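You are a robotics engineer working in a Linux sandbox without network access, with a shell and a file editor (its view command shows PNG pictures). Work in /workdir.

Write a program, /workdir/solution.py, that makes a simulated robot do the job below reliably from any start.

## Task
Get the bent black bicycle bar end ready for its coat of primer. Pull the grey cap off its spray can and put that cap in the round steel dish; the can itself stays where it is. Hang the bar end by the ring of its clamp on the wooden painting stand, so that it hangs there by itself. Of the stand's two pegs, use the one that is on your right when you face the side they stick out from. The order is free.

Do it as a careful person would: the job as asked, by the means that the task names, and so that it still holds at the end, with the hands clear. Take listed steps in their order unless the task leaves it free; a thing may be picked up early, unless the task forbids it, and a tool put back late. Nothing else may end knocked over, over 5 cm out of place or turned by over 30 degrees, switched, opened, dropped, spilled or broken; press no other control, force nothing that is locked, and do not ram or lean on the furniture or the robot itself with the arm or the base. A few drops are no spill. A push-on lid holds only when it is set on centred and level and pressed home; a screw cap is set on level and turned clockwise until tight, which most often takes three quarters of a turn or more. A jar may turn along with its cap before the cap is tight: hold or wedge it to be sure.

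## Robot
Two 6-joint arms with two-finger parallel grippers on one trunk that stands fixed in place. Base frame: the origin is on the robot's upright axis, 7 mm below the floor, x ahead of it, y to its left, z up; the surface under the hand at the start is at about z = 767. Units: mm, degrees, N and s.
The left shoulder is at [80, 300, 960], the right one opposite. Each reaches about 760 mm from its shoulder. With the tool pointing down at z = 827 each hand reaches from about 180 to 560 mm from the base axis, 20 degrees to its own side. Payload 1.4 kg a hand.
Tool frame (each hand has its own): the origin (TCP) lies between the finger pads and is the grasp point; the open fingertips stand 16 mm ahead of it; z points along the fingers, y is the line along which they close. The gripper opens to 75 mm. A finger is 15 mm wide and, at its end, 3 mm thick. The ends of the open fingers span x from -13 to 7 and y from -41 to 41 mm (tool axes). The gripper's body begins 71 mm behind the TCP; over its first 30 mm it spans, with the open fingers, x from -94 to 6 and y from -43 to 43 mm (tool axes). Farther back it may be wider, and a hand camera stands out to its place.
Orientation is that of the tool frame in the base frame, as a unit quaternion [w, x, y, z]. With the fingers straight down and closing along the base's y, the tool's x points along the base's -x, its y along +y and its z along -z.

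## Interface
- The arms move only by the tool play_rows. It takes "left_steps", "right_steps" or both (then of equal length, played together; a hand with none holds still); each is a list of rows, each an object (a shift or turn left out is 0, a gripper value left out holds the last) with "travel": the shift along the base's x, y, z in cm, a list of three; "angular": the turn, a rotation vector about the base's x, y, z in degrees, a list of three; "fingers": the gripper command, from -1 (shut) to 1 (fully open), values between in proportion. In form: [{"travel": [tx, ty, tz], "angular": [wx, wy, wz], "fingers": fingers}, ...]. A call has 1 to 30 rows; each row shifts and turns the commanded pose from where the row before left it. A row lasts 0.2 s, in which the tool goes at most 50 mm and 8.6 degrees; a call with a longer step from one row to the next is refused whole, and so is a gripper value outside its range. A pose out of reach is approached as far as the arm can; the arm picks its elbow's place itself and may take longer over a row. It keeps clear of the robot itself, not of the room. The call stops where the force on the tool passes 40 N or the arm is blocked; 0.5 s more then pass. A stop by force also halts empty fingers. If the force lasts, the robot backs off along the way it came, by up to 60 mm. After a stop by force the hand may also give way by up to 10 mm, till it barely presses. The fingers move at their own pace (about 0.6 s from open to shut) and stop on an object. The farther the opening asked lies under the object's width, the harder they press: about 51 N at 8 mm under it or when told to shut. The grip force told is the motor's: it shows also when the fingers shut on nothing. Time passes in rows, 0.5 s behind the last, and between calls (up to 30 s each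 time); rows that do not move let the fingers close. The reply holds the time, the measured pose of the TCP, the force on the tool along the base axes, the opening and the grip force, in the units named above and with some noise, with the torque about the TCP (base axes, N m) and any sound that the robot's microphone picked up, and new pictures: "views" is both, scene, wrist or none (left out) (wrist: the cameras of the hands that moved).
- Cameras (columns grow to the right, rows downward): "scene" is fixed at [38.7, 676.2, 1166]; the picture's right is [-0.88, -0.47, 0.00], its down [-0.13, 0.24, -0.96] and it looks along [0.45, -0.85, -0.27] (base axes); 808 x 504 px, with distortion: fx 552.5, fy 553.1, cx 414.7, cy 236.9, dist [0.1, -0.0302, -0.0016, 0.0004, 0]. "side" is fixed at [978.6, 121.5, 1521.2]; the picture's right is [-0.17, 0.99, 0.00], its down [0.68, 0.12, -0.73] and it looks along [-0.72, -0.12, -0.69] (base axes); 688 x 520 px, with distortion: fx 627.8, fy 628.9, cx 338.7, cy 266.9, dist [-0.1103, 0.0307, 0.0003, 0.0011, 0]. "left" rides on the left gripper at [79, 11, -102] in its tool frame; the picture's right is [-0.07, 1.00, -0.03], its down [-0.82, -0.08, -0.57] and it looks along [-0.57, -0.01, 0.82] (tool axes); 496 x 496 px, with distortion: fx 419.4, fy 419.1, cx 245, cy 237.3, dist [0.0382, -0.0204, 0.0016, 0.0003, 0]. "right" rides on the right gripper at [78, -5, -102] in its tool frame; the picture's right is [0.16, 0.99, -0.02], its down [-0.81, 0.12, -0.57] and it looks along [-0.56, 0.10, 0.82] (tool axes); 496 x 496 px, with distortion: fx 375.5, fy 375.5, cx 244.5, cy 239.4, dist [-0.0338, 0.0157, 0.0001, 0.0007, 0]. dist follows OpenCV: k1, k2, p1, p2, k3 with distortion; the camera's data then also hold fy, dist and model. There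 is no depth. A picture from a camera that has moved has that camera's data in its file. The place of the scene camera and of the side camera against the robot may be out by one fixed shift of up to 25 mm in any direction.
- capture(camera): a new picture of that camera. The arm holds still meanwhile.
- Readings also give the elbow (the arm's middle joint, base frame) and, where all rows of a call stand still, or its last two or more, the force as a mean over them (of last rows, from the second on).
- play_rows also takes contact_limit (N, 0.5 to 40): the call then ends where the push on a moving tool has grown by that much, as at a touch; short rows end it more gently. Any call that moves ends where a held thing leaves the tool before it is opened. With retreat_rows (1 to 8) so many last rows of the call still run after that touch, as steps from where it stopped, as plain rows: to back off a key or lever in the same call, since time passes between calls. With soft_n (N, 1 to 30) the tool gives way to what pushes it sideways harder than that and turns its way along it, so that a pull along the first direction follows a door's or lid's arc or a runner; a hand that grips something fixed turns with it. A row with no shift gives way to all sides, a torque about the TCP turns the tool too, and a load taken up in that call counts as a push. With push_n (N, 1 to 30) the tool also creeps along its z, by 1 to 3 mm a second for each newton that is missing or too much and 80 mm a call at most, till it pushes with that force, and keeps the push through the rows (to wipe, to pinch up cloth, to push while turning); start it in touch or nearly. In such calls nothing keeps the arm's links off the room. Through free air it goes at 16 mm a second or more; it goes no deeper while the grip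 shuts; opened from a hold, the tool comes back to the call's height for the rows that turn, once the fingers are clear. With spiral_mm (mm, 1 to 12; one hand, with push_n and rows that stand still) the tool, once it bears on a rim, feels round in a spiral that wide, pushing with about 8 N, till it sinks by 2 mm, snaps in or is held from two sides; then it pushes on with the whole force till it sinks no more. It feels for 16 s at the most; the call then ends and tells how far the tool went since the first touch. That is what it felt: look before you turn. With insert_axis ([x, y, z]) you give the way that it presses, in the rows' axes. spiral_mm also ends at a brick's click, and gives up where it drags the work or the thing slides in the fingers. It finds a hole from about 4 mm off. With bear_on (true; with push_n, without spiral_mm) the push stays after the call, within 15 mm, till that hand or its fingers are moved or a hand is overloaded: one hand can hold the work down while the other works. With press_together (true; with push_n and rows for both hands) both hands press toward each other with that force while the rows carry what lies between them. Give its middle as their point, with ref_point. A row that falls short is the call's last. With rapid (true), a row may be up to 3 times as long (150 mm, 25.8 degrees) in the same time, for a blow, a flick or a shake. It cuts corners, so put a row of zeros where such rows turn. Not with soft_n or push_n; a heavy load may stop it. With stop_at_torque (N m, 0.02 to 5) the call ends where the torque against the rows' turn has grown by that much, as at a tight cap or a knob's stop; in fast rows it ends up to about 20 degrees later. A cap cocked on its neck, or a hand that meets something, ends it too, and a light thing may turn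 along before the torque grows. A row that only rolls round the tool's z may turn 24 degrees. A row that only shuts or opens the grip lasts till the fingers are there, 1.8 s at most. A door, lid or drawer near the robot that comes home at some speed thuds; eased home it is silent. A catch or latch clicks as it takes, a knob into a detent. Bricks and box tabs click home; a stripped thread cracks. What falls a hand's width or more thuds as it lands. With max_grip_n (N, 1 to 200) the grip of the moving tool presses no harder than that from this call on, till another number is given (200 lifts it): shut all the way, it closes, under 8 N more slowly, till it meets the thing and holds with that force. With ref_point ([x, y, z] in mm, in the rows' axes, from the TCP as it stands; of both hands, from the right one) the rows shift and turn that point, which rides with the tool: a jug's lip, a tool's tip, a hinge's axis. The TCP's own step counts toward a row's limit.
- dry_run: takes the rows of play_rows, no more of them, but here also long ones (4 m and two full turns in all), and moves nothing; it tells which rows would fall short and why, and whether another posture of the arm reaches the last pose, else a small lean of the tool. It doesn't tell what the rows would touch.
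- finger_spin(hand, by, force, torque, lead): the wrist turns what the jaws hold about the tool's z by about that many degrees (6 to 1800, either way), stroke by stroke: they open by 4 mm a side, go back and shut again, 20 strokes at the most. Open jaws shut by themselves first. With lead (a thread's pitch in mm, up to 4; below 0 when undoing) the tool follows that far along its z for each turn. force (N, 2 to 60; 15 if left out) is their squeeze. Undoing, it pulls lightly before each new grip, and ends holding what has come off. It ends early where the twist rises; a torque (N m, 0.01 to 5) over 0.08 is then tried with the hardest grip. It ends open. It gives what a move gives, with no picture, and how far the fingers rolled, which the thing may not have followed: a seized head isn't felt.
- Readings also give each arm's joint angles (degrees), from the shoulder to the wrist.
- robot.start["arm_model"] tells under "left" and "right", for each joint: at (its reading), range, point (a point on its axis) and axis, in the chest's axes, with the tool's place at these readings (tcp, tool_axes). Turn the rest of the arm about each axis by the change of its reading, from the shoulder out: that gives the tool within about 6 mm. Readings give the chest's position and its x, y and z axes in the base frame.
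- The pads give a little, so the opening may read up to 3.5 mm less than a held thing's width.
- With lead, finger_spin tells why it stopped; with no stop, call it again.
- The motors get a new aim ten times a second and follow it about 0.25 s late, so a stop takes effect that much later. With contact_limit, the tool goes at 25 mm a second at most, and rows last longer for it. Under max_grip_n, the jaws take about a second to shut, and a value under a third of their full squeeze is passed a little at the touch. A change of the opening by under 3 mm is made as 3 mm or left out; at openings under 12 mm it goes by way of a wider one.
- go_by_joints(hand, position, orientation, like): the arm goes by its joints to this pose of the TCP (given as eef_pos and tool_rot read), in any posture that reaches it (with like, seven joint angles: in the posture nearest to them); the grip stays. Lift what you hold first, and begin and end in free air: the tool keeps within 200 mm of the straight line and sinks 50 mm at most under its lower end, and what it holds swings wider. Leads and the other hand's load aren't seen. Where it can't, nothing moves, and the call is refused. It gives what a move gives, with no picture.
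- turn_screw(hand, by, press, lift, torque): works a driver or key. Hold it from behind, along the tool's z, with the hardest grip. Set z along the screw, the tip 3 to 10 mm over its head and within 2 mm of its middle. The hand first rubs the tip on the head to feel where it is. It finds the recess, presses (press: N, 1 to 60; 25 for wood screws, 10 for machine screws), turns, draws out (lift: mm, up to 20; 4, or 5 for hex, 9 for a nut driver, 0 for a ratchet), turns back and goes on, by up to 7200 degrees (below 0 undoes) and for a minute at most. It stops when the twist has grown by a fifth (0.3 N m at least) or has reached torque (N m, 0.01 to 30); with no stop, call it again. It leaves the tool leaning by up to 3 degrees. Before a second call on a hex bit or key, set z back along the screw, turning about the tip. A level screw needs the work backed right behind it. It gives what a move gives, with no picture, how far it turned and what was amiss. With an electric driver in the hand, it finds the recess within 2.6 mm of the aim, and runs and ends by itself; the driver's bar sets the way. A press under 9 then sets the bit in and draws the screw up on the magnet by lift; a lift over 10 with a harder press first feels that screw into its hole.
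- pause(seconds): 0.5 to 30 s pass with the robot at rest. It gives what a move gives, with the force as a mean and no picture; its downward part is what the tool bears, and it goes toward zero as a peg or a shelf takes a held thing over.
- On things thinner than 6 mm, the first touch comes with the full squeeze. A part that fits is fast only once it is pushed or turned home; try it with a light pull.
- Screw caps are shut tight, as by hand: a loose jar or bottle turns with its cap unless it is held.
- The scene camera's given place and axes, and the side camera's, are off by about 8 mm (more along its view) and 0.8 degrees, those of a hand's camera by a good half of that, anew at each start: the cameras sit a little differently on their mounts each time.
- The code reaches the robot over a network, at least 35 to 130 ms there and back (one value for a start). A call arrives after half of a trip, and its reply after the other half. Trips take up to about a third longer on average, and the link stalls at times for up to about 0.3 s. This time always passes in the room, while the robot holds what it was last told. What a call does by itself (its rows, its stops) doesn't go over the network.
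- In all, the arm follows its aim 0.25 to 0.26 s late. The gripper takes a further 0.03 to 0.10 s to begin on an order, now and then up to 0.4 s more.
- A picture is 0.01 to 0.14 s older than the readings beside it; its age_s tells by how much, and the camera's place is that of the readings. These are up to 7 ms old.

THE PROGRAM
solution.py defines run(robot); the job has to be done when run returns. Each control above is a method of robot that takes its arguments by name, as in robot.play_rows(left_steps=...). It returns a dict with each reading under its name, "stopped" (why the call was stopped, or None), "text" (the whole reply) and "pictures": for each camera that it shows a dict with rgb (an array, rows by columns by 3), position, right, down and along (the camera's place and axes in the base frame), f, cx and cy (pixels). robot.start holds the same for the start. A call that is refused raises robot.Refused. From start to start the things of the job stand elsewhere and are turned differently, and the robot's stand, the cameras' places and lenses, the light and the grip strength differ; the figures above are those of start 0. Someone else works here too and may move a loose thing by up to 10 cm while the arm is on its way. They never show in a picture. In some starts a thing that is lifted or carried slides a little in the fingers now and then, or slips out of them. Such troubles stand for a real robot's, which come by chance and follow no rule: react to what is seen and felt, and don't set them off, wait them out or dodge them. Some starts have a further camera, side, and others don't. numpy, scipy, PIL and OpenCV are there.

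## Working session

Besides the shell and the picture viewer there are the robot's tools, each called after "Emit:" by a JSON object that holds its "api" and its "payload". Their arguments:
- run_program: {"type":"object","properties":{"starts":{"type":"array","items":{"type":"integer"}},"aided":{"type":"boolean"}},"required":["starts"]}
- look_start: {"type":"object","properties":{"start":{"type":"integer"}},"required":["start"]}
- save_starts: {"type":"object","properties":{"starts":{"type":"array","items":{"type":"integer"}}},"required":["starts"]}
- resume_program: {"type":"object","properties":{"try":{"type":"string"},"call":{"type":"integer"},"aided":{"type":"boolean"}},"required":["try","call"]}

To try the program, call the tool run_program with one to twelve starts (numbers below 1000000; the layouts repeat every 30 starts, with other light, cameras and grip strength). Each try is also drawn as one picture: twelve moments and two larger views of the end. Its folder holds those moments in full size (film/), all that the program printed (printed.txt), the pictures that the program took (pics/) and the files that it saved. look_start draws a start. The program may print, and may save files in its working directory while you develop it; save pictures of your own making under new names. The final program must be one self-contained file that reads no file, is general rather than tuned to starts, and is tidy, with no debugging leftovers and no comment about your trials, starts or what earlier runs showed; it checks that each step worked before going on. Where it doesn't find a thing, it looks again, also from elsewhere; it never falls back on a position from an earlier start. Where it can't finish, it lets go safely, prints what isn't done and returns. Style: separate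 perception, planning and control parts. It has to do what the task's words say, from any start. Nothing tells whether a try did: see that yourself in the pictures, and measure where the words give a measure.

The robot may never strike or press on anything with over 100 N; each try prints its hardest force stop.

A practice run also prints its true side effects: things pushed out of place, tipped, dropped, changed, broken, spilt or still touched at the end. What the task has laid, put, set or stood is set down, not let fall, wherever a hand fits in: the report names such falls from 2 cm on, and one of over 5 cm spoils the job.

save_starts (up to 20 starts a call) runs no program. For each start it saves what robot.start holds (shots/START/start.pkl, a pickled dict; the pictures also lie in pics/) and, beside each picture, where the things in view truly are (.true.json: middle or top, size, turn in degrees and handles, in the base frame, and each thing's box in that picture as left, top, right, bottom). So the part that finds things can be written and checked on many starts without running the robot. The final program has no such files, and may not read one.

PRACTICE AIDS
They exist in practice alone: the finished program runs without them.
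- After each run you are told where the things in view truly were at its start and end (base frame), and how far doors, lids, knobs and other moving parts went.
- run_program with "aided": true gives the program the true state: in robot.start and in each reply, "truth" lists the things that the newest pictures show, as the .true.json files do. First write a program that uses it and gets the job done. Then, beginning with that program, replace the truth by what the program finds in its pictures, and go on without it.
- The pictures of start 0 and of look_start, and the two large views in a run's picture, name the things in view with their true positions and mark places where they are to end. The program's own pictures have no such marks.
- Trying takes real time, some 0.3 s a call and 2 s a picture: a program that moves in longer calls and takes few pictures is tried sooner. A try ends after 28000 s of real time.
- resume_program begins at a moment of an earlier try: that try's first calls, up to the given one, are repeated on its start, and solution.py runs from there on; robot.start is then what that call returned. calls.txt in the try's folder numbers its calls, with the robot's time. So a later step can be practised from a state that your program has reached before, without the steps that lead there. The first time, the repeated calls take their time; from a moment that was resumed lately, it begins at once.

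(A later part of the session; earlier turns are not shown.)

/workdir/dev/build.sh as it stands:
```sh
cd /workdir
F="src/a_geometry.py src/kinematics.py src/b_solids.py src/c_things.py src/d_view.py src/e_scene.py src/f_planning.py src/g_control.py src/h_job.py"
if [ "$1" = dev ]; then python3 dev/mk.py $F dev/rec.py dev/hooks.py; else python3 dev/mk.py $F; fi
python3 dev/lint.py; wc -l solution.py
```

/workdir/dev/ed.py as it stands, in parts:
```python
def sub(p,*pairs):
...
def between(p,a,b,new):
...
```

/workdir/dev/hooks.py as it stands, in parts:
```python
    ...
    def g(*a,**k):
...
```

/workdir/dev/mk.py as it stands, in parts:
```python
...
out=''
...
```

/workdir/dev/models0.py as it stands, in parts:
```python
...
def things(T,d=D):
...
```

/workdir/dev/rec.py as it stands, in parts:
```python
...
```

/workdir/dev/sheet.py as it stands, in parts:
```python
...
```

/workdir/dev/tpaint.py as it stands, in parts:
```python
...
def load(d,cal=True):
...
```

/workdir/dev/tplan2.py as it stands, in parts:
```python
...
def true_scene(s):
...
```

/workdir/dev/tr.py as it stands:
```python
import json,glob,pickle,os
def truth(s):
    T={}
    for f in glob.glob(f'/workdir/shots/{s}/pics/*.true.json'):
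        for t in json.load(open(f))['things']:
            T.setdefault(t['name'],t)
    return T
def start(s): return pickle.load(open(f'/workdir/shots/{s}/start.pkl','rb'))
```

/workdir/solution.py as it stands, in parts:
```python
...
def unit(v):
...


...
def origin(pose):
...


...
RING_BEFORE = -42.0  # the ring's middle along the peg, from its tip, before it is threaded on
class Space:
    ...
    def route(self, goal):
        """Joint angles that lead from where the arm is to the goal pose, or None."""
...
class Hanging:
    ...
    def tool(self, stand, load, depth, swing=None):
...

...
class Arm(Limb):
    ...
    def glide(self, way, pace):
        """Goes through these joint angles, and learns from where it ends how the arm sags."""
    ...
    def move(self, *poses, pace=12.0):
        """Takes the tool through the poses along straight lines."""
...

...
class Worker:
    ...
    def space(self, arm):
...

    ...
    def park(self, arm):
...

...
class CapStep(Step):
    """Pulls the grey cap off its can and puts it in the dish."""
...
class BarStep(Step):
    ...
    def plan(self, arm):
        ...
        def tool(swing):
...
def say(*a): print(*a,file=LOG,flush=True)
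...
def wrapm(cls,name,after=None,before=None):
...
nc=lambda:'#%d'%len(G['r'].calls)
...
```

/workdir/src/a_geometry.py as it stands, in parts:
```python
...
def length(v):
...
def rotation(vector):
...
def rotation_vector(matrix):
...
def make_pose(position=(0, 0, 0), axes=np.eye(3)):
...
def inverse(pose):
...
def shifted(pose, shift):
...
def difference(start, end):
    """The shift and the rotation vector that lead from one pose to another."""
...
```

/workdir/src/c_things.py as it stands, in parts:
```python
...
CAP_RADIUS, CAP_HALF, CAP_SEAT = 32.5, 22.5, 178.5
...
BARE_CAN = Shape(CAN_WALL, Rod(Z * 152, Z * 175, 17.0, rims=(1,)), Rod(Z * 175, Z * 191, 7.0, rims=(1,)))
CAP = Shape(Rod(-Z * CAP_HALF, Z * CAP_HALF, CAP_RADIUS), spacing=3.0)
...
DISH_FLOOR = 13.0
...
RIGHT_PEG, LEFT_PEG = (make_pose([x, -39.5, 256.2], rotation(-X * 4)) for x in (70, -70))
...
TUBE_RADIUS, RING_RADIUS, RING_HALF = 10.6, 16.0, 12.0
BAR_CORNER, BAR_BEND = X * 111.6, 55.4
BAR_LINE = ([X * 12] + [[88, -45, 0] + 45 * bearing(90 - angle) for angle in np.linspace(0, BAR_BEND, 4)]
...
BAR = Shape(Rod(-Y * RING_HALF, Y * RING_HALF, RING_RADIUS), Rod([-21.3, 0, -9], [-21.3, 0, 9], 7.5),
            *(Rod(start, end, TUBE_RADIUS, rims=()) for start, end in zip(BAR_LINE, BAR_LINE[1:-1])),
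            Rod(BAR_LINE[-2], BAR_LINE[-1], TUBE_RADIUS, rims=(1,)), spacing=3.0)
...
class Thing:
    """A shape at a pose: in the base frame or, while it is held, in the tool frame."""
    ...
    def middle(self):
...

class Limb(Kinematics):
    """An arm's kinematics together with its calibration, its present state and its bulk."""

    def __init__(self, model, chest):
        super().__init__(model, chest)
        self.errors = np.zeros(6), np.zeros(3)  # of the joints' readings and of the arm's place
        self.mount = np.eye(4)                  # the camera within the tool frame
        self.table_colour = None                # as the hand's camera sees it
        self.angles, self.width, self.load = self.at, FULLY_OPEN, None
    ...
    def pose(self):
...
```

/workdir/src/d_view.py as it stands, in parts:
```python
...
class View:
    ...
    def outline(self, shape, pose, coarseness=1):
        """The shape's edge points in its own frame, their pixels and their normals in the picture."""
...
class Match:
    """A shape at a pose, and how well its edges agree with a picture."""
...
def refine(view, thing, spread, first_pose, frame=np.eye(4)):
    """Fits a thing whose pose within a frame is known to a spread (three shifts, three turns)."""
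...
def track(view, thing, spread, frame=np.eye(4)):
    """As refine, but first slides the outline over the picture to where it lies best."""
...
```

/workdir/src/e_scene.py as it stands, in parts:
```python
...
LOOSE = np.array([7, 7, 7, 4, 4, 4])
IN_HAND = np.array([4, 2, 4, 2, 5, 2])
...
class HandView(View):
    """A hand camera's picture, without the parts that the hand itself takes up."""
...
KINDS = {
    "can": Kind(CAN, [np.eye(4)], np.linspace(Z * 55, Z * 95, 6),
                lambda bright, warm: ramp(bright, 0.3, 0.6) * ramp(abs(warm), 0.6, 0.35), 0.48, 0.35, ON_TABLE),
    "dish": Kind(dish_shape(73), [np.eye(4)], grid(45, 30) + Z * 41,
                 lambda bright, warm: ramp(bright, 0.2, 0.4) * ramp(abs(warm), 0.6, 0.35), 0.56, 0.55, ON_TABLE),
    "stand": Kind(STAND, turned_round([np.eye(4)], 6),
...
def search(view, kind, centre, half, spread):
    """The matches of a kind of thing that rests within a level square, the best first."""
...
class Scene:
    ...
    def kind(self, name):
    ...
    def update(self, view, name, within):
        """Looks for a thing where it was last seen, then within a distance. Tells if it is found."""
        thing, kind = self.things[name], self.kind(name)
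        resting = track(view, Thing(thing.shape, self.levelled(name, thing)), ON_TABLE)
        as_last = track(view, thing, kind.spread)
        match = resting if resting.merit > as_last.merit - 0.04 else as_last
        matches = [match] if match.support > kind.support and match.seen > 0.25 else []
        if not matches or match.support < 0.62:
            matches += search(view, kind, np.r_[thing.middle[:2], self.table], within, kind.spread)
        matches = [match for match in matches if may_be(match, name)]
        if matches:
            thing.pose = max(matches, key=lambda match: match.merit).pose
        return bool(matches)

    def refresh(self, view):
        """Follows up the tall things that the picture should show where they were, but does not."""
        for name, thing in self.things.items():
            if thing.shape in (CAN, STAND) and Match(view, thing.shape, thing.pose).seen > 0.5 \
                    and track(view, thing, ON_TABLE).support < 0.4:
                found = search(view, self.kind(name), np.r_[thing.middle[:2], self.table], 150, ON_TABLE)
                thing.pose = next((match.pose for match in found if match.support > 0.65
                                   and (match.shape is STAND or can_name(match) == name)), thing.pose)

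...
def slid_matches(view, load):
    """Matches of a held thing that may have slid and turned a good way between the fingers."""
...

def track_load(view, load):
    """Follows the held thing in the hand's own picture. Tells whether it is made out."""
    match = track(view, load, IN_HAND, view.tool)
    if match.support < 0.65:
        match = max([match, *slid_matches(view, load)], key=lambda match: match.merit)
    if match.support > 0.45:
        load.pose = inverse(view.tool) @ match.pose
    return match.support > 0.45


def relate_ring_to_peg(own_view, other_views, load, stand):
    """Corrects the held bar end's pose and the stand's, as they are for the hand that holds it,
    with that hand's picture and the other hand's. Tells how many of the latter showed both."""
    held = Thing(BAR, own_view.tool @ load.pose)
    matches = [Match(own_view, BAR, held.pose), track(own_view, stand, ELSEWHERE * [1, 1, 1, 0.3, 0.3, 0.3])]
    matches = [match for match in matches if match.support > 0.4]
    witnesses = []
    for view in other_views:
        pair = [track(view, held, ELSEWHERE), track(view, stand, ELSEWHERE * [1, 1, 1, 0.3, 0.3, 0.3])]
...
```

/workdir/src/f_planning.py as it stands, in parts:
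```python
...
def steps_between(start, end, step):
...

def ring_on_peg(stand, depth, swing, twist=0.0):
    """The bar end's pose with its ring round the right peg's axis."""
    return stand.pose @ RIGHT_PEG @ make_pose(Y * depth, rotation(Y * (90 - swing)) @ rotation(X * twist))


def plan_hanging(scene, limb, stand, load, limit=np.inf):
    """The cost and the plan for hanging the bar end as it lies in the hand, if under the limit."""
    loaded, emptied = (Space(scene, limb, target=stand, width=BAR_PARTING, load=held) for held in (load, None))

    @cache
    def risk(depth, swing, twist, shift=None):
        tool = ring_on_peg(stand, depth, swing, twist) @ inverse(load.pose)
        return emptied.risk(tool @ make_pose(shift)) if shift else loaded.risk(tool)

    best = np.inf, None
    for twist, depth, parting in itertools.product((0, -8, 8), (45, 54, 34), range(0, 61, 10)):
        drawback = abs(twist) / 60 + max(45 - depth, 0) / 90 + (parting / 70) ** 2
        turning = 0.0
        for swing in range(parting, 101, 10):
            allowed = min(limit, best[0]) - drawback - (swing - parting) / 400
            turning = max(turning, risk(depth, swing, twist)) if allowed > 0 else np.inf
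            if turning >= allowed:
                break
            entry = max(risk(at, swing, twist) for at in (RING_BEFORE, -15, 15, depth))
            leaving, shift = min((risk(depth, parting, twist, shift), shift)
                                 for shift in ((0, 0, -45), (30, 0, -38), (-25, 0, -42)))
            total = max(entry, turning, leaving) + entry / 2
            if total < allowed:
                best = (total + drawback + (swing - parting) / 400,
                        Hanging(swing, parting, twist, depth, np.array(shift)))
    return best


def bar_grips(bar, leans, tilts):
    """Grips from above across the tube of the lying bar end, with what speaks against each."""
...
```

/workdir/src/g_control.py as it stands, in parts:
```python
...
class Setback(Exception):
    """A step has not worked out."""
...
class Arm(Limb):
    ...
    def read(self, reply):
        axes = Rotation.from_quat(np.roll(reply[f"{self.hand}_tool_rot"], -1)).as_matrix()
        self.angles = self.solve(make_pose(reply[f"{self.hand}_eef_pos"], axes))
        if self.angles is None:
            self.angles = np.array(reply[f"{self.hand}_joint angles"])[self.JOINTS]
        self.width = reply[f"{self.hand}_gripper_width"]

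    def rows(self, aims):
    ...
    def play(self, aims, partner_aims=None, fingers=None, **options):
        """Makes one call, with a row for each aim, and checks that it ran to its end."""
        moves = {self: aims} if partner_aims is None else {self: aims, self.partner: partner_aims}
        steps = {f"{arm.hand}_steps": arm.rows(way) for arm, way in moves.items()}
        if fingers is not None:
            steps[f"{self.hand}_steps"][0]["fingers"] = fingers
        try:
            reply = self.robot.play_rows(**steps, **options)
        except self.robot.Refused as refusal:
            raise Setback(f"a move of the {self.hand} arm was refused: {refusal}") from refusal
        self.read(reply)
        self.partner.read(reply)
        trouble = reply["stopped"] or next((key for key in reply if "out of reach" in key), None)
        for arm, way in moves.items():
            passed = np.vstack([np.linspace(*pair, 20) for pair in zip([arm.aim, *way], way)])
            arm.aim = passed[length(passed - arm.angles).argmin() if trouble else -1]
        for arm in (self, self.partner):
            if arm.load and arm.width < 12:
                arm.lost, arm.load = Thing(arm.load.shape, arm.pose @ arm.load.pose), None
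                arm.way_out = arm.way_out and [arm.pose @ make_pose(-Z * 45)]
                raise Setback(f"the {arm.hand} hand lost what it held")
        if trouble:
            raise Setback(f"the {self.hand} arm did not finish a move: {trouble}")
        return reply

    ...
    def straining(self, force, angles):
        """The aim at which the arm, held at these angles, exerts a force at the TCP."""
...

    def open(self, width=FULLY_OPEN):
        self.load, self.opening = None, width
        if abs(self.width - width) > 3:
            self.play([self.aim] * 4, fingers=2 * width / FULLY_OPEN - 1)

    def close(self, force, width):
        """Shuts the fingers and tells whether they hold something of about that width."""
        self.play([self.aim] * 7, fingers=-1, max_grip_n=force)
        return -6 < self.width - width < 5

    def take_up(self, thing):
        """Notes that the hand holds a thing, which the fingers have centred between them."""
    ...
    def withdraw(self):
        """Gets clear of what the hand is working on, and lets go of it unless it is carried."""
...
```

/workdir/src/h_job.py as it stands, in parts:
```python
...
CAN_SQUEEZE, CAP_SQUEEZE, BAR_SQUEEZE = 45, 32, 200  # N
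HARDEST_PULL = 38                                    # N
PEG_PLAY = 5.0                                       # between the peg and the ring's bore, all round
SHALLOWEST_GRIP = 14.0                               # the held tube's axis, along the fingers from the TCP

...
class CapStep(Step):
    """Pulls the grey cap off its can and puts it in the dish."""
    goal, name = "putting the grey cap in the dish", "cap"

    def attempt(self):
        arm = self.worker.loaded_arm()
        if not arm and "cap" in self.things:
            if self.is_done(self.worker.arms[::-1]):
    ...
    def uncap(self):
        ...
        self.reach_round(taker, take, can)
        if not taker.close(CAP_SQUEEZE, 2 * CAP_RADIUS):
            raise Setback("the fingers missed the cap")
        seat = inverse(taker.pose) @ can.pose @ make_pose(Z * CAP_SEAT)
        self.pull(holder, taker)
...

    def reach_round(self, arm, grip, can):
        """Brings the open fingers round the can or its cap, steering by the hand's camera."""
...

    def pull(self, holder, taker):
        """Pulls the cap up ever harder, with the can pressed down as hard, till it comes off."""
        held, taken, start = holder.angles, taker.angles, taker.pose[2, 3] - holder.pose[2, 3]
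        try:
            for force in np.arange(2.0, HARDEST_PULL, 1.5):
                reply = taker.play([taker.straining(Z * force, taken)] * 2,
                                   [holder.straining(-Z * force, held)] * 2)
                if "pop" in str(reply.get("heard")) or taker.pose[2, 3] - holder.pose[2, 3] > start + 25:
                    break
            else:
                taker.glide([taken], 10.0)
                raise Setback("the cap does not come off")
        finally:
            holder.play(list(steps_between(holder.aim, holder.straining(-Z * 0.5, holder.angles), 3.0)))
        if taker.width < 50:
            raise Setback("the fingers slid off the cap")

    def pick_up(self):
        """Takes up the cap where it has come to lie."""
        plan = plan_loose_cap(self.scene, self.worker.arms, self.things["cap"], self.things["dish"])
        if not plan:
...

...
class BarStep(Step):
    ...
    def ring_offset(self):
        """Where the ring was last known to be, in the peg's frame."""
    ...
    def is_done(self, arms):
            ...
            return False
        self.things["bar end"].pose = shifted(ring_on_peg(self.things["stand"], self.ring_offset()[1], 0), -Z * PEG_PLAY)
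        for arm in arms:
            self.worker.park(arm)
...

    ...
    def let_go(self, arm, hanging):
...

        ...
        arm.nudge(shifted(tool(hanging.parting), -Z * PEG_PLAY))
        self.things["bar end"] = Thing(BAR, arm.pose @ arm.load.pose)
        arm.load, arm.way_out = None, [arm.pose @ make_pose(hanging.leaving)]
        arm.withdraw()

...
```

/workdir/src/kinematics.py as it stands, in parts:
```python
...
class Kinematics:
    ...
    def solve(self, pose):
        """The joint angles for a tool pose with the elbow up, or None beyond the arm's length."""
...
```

```bash
cd /workdir/dev; python3 - <<'E'
import pickle,glob
st,c=pickle.load(open('../runs/018_start136/calls.pkl','rb'))
for i in range(44,61):
    n,k,r,_=c[i]
    if n=='play_rows': print(i+1,[x[0] for x in k if 'steps' in x],r['left_eef_pos'],r['right_eef_pos'],r['left_gripper_width'],r['right_gripper_width'],r['right_gripper_force'],r['right_force'],r.get('heard'))
for d in sorted(glob.glob('../runs/0*/calls.pkl')):
    try: st,c=pickle.load(open(d,'rb'))
    except Exception: continue
    for i,(n,k,r,_) in enumerate(c):
        if r.get('stopped') or any('reach' in x for x in r): print(d[8:20],i+1,r['stopped'],[(x,r[x]) for x in r if 'reach' in x])
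E
python3 sheet.py /tmp/s.png 5 320 320 ../runs/018_start124/v{28,30,34,35,36}_*.jpg ../runs/018_start130/v{32,33,34}_*.jpg ../runs/018_start136/v1[58]_*.jpg
```

```text
45 ['r'] [410.2, 3.4, 888.7] [414.7, 15.2, 987.3] 64.5 75.0 0.0 [-3.7, -3.4, -2.2] None
46 ['r'] [410.2, 3.4, 888.7] [414.7, 15.7, 987.2] 64.5 75.0 0.1 [-2.2, -3.3, -1.4] None
47 ['r'] [410.2, 3.4, 888.7] [415.6, 16.0, 986.4] 64.5 75.0 0.1 [-1.8, -3.6, -1.9] None
48 ['r'] [410.2, 3.4, 888.7] [414.0, 17.2, 947.1] 64.5 75.0 0.0 [1.1, -0.2, 1.8] None
49 ['r'] [410.2, 3.4, 888.7] [415.1, 17.2, 946.2] 64.5 62.9 32.8 [1.9, 0.3, 3.2] None
50 ['r', 'l'] [410.0, 3.5, 887.9] [415.5, 16.9, 947.1] 64.5 62.9 33.0 [-1.1, -0.7, -1.6] None
51 ['r', 'l'] [409.7, 3.3, 887.8] [415.9, 16.7, 947.3] 64.5 62.9 33.4 [-0.7, -0.1, -2.1] None
52 ['r', 'l'] [409.6, 3.4, 887.6] [415.8, 17.1, 947.6] 64.5 62.9 33.1 [-1.1, -2.0, -5.2] None
53 ['r', 'l'] [409.6, 4.0, 886.8] [416.0, 17.3, 948.1] 64.5 62.9 32.6 [0.6, -0.7, -5.1] None
54 ['r', 'l'] [409.2, 3.5, 886.3] [415.9, 17.6, 948.5] 64.5 62.9 32.6 [0.0, -0.9, -7.2] None
55 ['r', 'l'] [408.7, 3.3, 886.1] [416.5, 17.2, 948.5] 64.5 62.9 33.2 [-1.3, -1.0, -9.1] None
56 ['r', 'l'] [408.4, 3.3, 884.9] [416.4, 17.5, 948.8] 64.5 62.9 33.7 [-1.9, -1.1, -10.3] None
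57 ['r', 'l'] [408.2, 3.8, 884.5] [416.8, 17.4, 949.0] 64.5 62.9 33.1 [-1.5, -1.3, -11.5] None
58 ['r', 'l'] [409.6, 4.1, 888.5] [446.2, 44.2, 1021.1] 64.5 23.2 0.1 [-0.1, -0.6, 0.0] pop
59 ['l'] [433.5, -7.0, 924.3] [446.1, 44.2, 1021.1] 64.5 0.0 0.0 [-0.2, -0.2, -0.2] None
60 ['r'] [433.6, -6.6, 924.4] [447.6, 42.6, 1021.1] 64.5 75.0 0.1 [0.5, -1.0, -0.4] None
61 ['r'] [431.5, -8.0, 924.0] [416.9, 17.1, 1008.4] 64.5 75.0 0.0 [-4.8, -3.1, -2.3] None
007_start0/c 44 stopped in row 8 (right hand): the force on the tool changed by as much as was asked; the commanded pose now lies on the row's line, as far along as the tool got []
007_start4/c 44 stopped in row 7 (right hand): the force on the tool changed by as much as was asked; the commanded pose now lies on the row's line, as far along as the tool got []
016_start128 106 stopped in row 10 (left hand): the held thing left the tool; the commanded pose is now the measured one []
016_start129 117 stopped in row 9 (left hand): the held thing left the tool; the commanded pose is now the measured one []
018_start133 99 stopped in row 11 (left hand): the held thing left the tool; the commanded pose is now the measured one []
018_start136 58 stopped in row 2 (right hand): the held thing left the tool; the commanded pose is now the measured one []
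```

View /tmp/s.png

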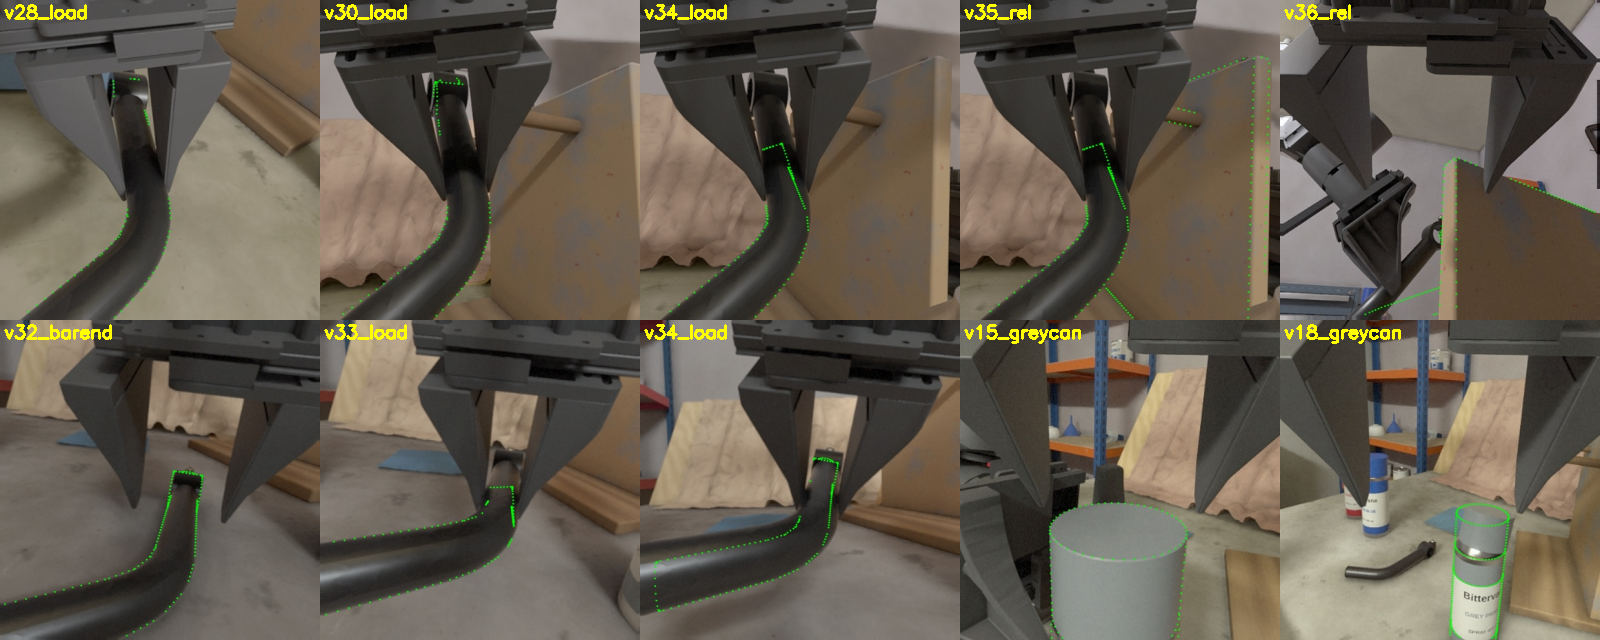

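```bash
cd /workdir/dev && cat > ttl.py <<'E'
from tpaint import *
from tsurvey import draw
np.set_printoptions(precision=1)
def setup(d,h):
    sc,views=load(d); L=views[0 if h=='left' else -1].limb; st,calls=pickle.load(open(d+'/calls.pkl','rb'))
    def view(i):
        k=i-1
        while calls[k][0]!='capture' or calls[k][1]['camera']!=h: k-=1
        j=k
        while calls[j][0]=='capture': j-=1
        r=calls[j][2]; P=make_pose(r[h+'_eef_pos'],Rotation.from_quat(np.roll(r[h+'_tool_rot'],-1)).as_matrix())
        return HandView(calls[k][2]['pictures'][h],L,L.solve(P),r[h+'_gripper_width'])
    return sc,view
def grip(sc,x,l,t): return [g for _,g in bar_grips(sc.things['bar'],[l],[t]) if abs(g.pose[0,3]-x)<8][0]
if __name__=='__main__':
  ims=[]
  for d,h,gr,idx in (('018_start124','left',(74,-16,0),(133,191,203)),('018_start130','right',(74,0,28),(131,133)),('016_start123','left',(140,-16,14),(109,))):
    sc,view=setup('../runs/'+d,h)
    for i in idx:
        ld=Thing(BAR,inverse(grip(sc,*gr).pose)); v=view(i); ms=[track(v,ld,IN_HAND,v.tool)]+sorted(slid_matches(v,ld),key=lambda m:-m.support)[:2]
        print(d[-3:],i,*['%.2f/%.2f %s%s'%(m.support,m.seen,*[x.round().astype(int) for x in difference(ld.pose,inverse(v.tool)@m.pose)]) for m in ms])
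        if i==idx[0] and '018' in d:
            for m in ms[:2]:
                im=(255*(np.clip(v.rgb[...,::-1],0,255)/255)**.5).astype(np.uint8).copy(); im[~v.clear]//=2
                pts,px,_=v.outline(m.shape,m.pose)
                for u in px: cv2.circle(im,tuple(np.round(u*16).astype(int)),14,(0,255,0),-1,cv2.LINE_AA,4)
                ims.append(im[::-1,::-1][60:,:380])
  cv2.imwrite('/tmp/s.png',np.hstack(ims))
E
python3 ttl.py
```

```text
124 133 0.56/0.35 [ 0 -5 -8][ 0 -5  3] 0.55/0.59 [17  3 58][24 31 -7] 0.51/0.48 [ 0 -1 23][16 12 -2]
124 191 0.59/0.35 [ 1 -6 -8][ 0 -6  3] 0.50/0.62 [19  0 59][29 33 -8] 0.50/0.63 [19  0 59][29 32 -8]
124 203 0.53/0.42 [  1  -8 -11][ 0 -8  4] 0.51/0.60 [17  3 62][27 32 -9] 0.50/0.48 [ 2 -1 24][17 12 -1]
130 131 0.55/0.53 [3 5 4][-4  0 -1] 0.57/0.67 [22  2 30][ 8 17 -7] 0.53/0.61 [14  4 23][ 3 11 -4]
130 133 0.78/0.44 [3 0 2][0 0 0] 0.72/0.43 [1 0 4][-2 -1  0] 0.54/0.67 [-10  -3  13][-2 -5  2]
123 109 0.28/0.39 [-2 -2 -3][-1  0  1] 0.80/0.76 [16 -1 57][-2 27  1] 0.79/0.77 [16 -1 57][-2 27  1]
```

View /tmp/s.png

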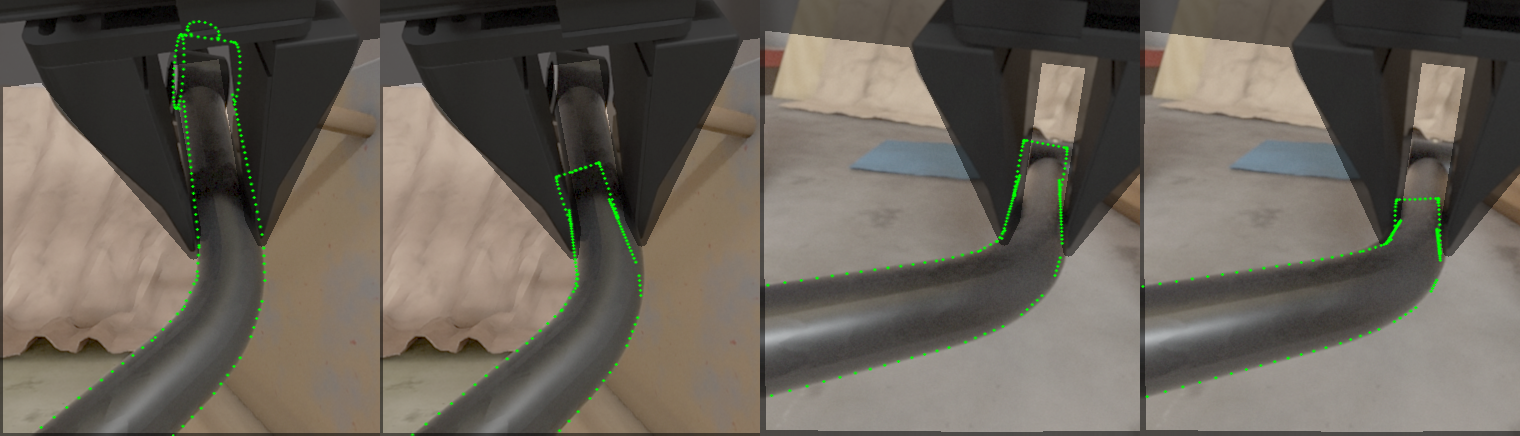

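```bash
cd /workdir/dev && python3 - <<'E'
from ed import *
between('src/e_scene.py','def track_load','def relate_ring','''def track_load(view, load):
    """Follows the held thing in the hand's own picture, if it has plainly slid. Tells whether it is made out."""
    match = Match(view, load.shape, view.tool @ load.pose)
    for rival in (refine(view, load, IN_HAND, match.pose, view.tool), track(view, load, IN_HAND, view.tool)):
        if rival.support > match.support + 0.08:
            match = rival
    if match.support < 0.62:
        rival = max(slid_matches(view, load), key=lambda rival: rival.support)
        if rival.support > max(match.support + 0.12, 0.58):
            match = rival
    if match.support > 0.4:
        load.pose = inverse(view.tool) @ match.pose
    return match.support > 0.4


''')
sub('src/e_scene.py',('''            matches += search(view, kind, np.r_[thing.middle[:2], self.table], within, kind.spread)
''','''            matches += search(view, kind, np.r_[thing.middle[:2], self.table], within, kind.spread)
            perched = [track(view, Thing(thing.shape, pose), LOOSE) for pose in self.perches(name)]
            matches += [match for match in perched if match.support > 0.58 and match.seen > 0.45]
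'''),
('''    def refresh(self, view):''','''    def perches(self, name):
        """The poses off the table in which a thing may come to rest."""
        stand, can, dish = map(self.things.get, ("stand", "grey can", "dish"))
        if name == "bar end" and stand:
            return [shifted(ring_on_peg(stand, depth, 0), -Z * PEG_PLAY) for depth in (15, 33, 51, 69)]
        if name == "cap":
            askew = [can.pose @ make_pose(Z * CAP_SEAT + 10 * side, rotation(12 * np.cross(Z, side)))
                     for side in (0 * X, X, Y, -X, -Y)]
            return askew + [dish.pose @ shifted(pose, Z * DISH_FLOOR) for pose in KINDS["cap"].attitudes[::2]]
        return []

    def refresh(self, view):'''))
between('src/f_planning.py','def ring_on_peg','def plan_hanging','')
sub('src/c_things.py',('''class Limb(Kinematics):''','''def ring_on_peg(stand, depth, swing, twist=0.0):
    """The bar end's pose with its ring round the right peg's axis and its bend away from the board."""
    return stand.pose @ RIGHT_PEG @ make_pose(Y * depth, rotation(Y * (90 - swing)) @ rotation(X * twist))


class Limb(Kinematics):'''),('''BAR_CORNER, BAR_BEND =''','''PEG_PLAY = 5.0  # between a peg and the ring's bore, all round
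BAR_CORNER, BAR_BEND ='''))
sub('src/h_job.py',("PEG_PLAY = 5.0                                       # between the peg and the ring's bore, all round\n",''),
('''        self.things["bar end"].pose = shifted(ring_on_peg(self.things["stand"], self.ring_offset()[1], 0), -Z * PEG_PLAY)
''',''),
('''        self.things["bar end"] = Thing(BAR, arm.pose @ arm.load.pose)
''','''        self.things["bar end"] = Thing(BAR, ring_on_peg(self.things["stand"], hanging.depth, 0))
'''))
between('src/h_job.py','        seat = inverse(taker.pose)','    def reach_round','''        seat = can.pose @ make_pose(Z * CAP_SEAT)
        in_hand = inverse(taker.pose) @ seat
        if not self.pull(holder, taker):
            self.squeeze += 8
            raise Setback("the cap does not come off")
        can.shape = BARE_CAN
        if not taker.holds(2 * CAP_RADIUS):
            self.things["cap"] = Thing(CAP, seat)
            raise Setback("the cap slipped from the fingers")
        taker.take_up(Thing(CAP, taker.pose @ in_hand))
        taker.withdraw()
        holder.withdraw()
        return taker

''')
between('src/h_job.py','    def pull(self','    def pick_up','''    def pull(self, holder, taker):
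        """Pulls the cap up ever harder, with the can pressed down as hard. Tells whether it came off."""
        held, taken, start = holder.angles, taker.angles, taker.pose[2, 3] - holder.pose[2, 3]

        def is_off():
            risen = taker.pose[2, 3] - holder.pose[2, 3] - start
            return "pop" in taker.heard or risen > 25 and taker.holds(2 * CAP_RADIUS)

        with suppress(Setback):
            for force in np.arange(2.0, HARDEST_PULL, 1.5):
                taker.play([taker.straining(Z * force, taken)] * 2, [holder.straining(-Z * force, held)] * 2)
                if is_off() or not taker.holds(2 * CAP_RADIUS):
                    break
        came_off = is_off()
        if not came_off:
            taker.relax()
        holder.relax()
        return came_off

''')
sub('src/h_job.py',('taker.close(CAP_SQUEEZE,','taker.close(self.squeeze,'),('''dish", "cap"
''','''dish", "cap"
    squeeze = CAP_SQUEEZE
'''))
sub('src/g_control.py',
('''            arm.aim = passed[length(passed - arm.angles).argmin() if trouble else -1]
''','''            arm.aim = passed[length(passed - arm.angles).argmin() if trouble else -1]
            if trouble and "measured" in trouble:
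                arm.aim = arm.angles
'''),
('''        self.width = reply[f"{self.hand}_gripper_width"]
''','''        self.width, self.heard = reply[f"{self.hand}_gripper_width"], str(reply.get("heard", ""))
'''),
('''where it was last
''','''where it was last
        self.heard = ""            # the sounds during the last call
'''),
('''    def open(self, width''','''    def relax(self):
        """Stops straining."""
        self.play(list(steps_between(self.aim, self.straining(-Z * 0.5, self.angles), 3.0)))

    def open(self, width'''),
('''        return -6 < self.width - width < 5
''','''        return self.holds(width)

    def holds(self, width):
        return -7 < self.width - width < 5
'''))
E
cd ..; sh dev/build.sh dev; cd dev; cat > t1.py <<'E'
from ttl import *
from tplan2 import true_scene
np.set_printoptions(precision=1)
for d,h,idx in (('018_start136','right',(72,85,128)),('018_start136','left',(79,81,109,122))):
    sc0,view=setup('../runs/'+d,h)
    for i in idx:
        sc=true_scene(16); sc.table=sc0.table; can=sc.things['grey can']; can.shape=BARE_CAN; can.pose=make_pose([454,-4,sc.table]); sc.things['cap']=c=Thing(CAP,can.pose@make_pose(Z*CAP_SEAT))
        v=view(i); v.screens=list(sc.things.values()); r=sc.update(v,'cap',150); m=Match(v,CAP,c.pose); print(h,i,r,'%.2f/%.2f'%(m.support,m.seen),c.middle,rotation_vector(c.pose))
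E
python3 t1.py
```

```text
2154 solution.py
right 72 True 0.64/1.00 [466.   -2.7 940.6] [ 1.1 13.2 -0.1]
right 85 True 0.67/1.00 [465.8  -4.  940.6] [ 1.2 13.2 -0.1]
right 128 True 0.67/1.00 [466.9  -3.  941. ] [ 1.3 13.6 -0.1]
left 79 True 0.68/1.00 [464.9  -5.9 942. ] [-0.4 13.1 -0. ]
left 81 True 0.75/0.78 [463.4  -4.6 942.8] [-0.3 13.4  0. ]
left 109 True 0.77/0.77 [464.7  -3.5 943.8] [ 0.3 13.6 -0. ]
left 122 True 0.67/0.94 [467.   -4.8 941.9] [ 0.  13.5 -0. ]
```

```bash
cd /workdir && cat > dev/faults.py <<'E'
def _drop(a):
    say(nc(),'WARN FAULT drop',origin(a.pose)); a.play([a.aim]*4,fingers=1 if a.load.shape is CAP else -.1); a.play([a.aim]*7,fingers=-1)
def _mode(): return FAULTS[min(FAULTS,key=lambda k:length(G['can0']-k))]
def _once(k):
    if k in _mode() and not G.get(k): G[k]=1; return True
wrapm(Scene,'survey',lambda r,b,s,v:G.update(can0=origin(s.things['grey can'].pose)[:2]))
_unc=CapStep.uncap
def _uncap(s):
    a=_unc(s)
    if _once('A'):
        s.worker.park(a.partner); d=unit((s.things['dish'].middle-origin(a.pose))*[1,1,0]); a.move(shifted(a.pose,d*75-Z*20)); _drop(a)
    return a
CapStep.uncap=_uncap
_dp=CapStep.dish_pose
CapStep.dish_pose=lambda s,a:None if _once('B') else _dp(s,a)
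wrapm(BarStep,'line_up',None,lambda s,a,*x:_once('C') and _drop(a))
wrapm(BarStep,'let_go',None,lambda s,a,*x:_once('D') and _drop(a))
def _mid(s,a):
    if _once('E'):
        h=s.plan(a); w=s.worker.space(a).route(h.tool(s.things['stand'],a.load,RING_BEFORE)); n=np.vstack([steps_between(*p,2) for p in zip([a.angles,*w],w)]); a.glide(list(n[:len(n)//2]),25); _drop(a)
wrapm(BarStep,'hang',None,_mid)
E
cat > dev/fbuild.sh <<'E'
# usage: fbuild.sh 139:AC 140:BD ...
cd /workdir/dev; python3 - "$@" > /tmp/fl.py <<'P'
import sys
from tr import *
print('FAULTS=',{tuple(truth(int(a.split(':')[0])%30)['grey primer spray can']['centre'][:2]):a.split(':')[1] for a in sys.argv[1:]})
P
cd ..; sh dev/build.sh dev; cat /tmp/fl.py dev/faults.py >> solution.py
E
sh dev/fbuild.sh 136:E 139:AC 140:BD 141:AE 142:AC 143:BE
```

```text
2154 solution.py
```

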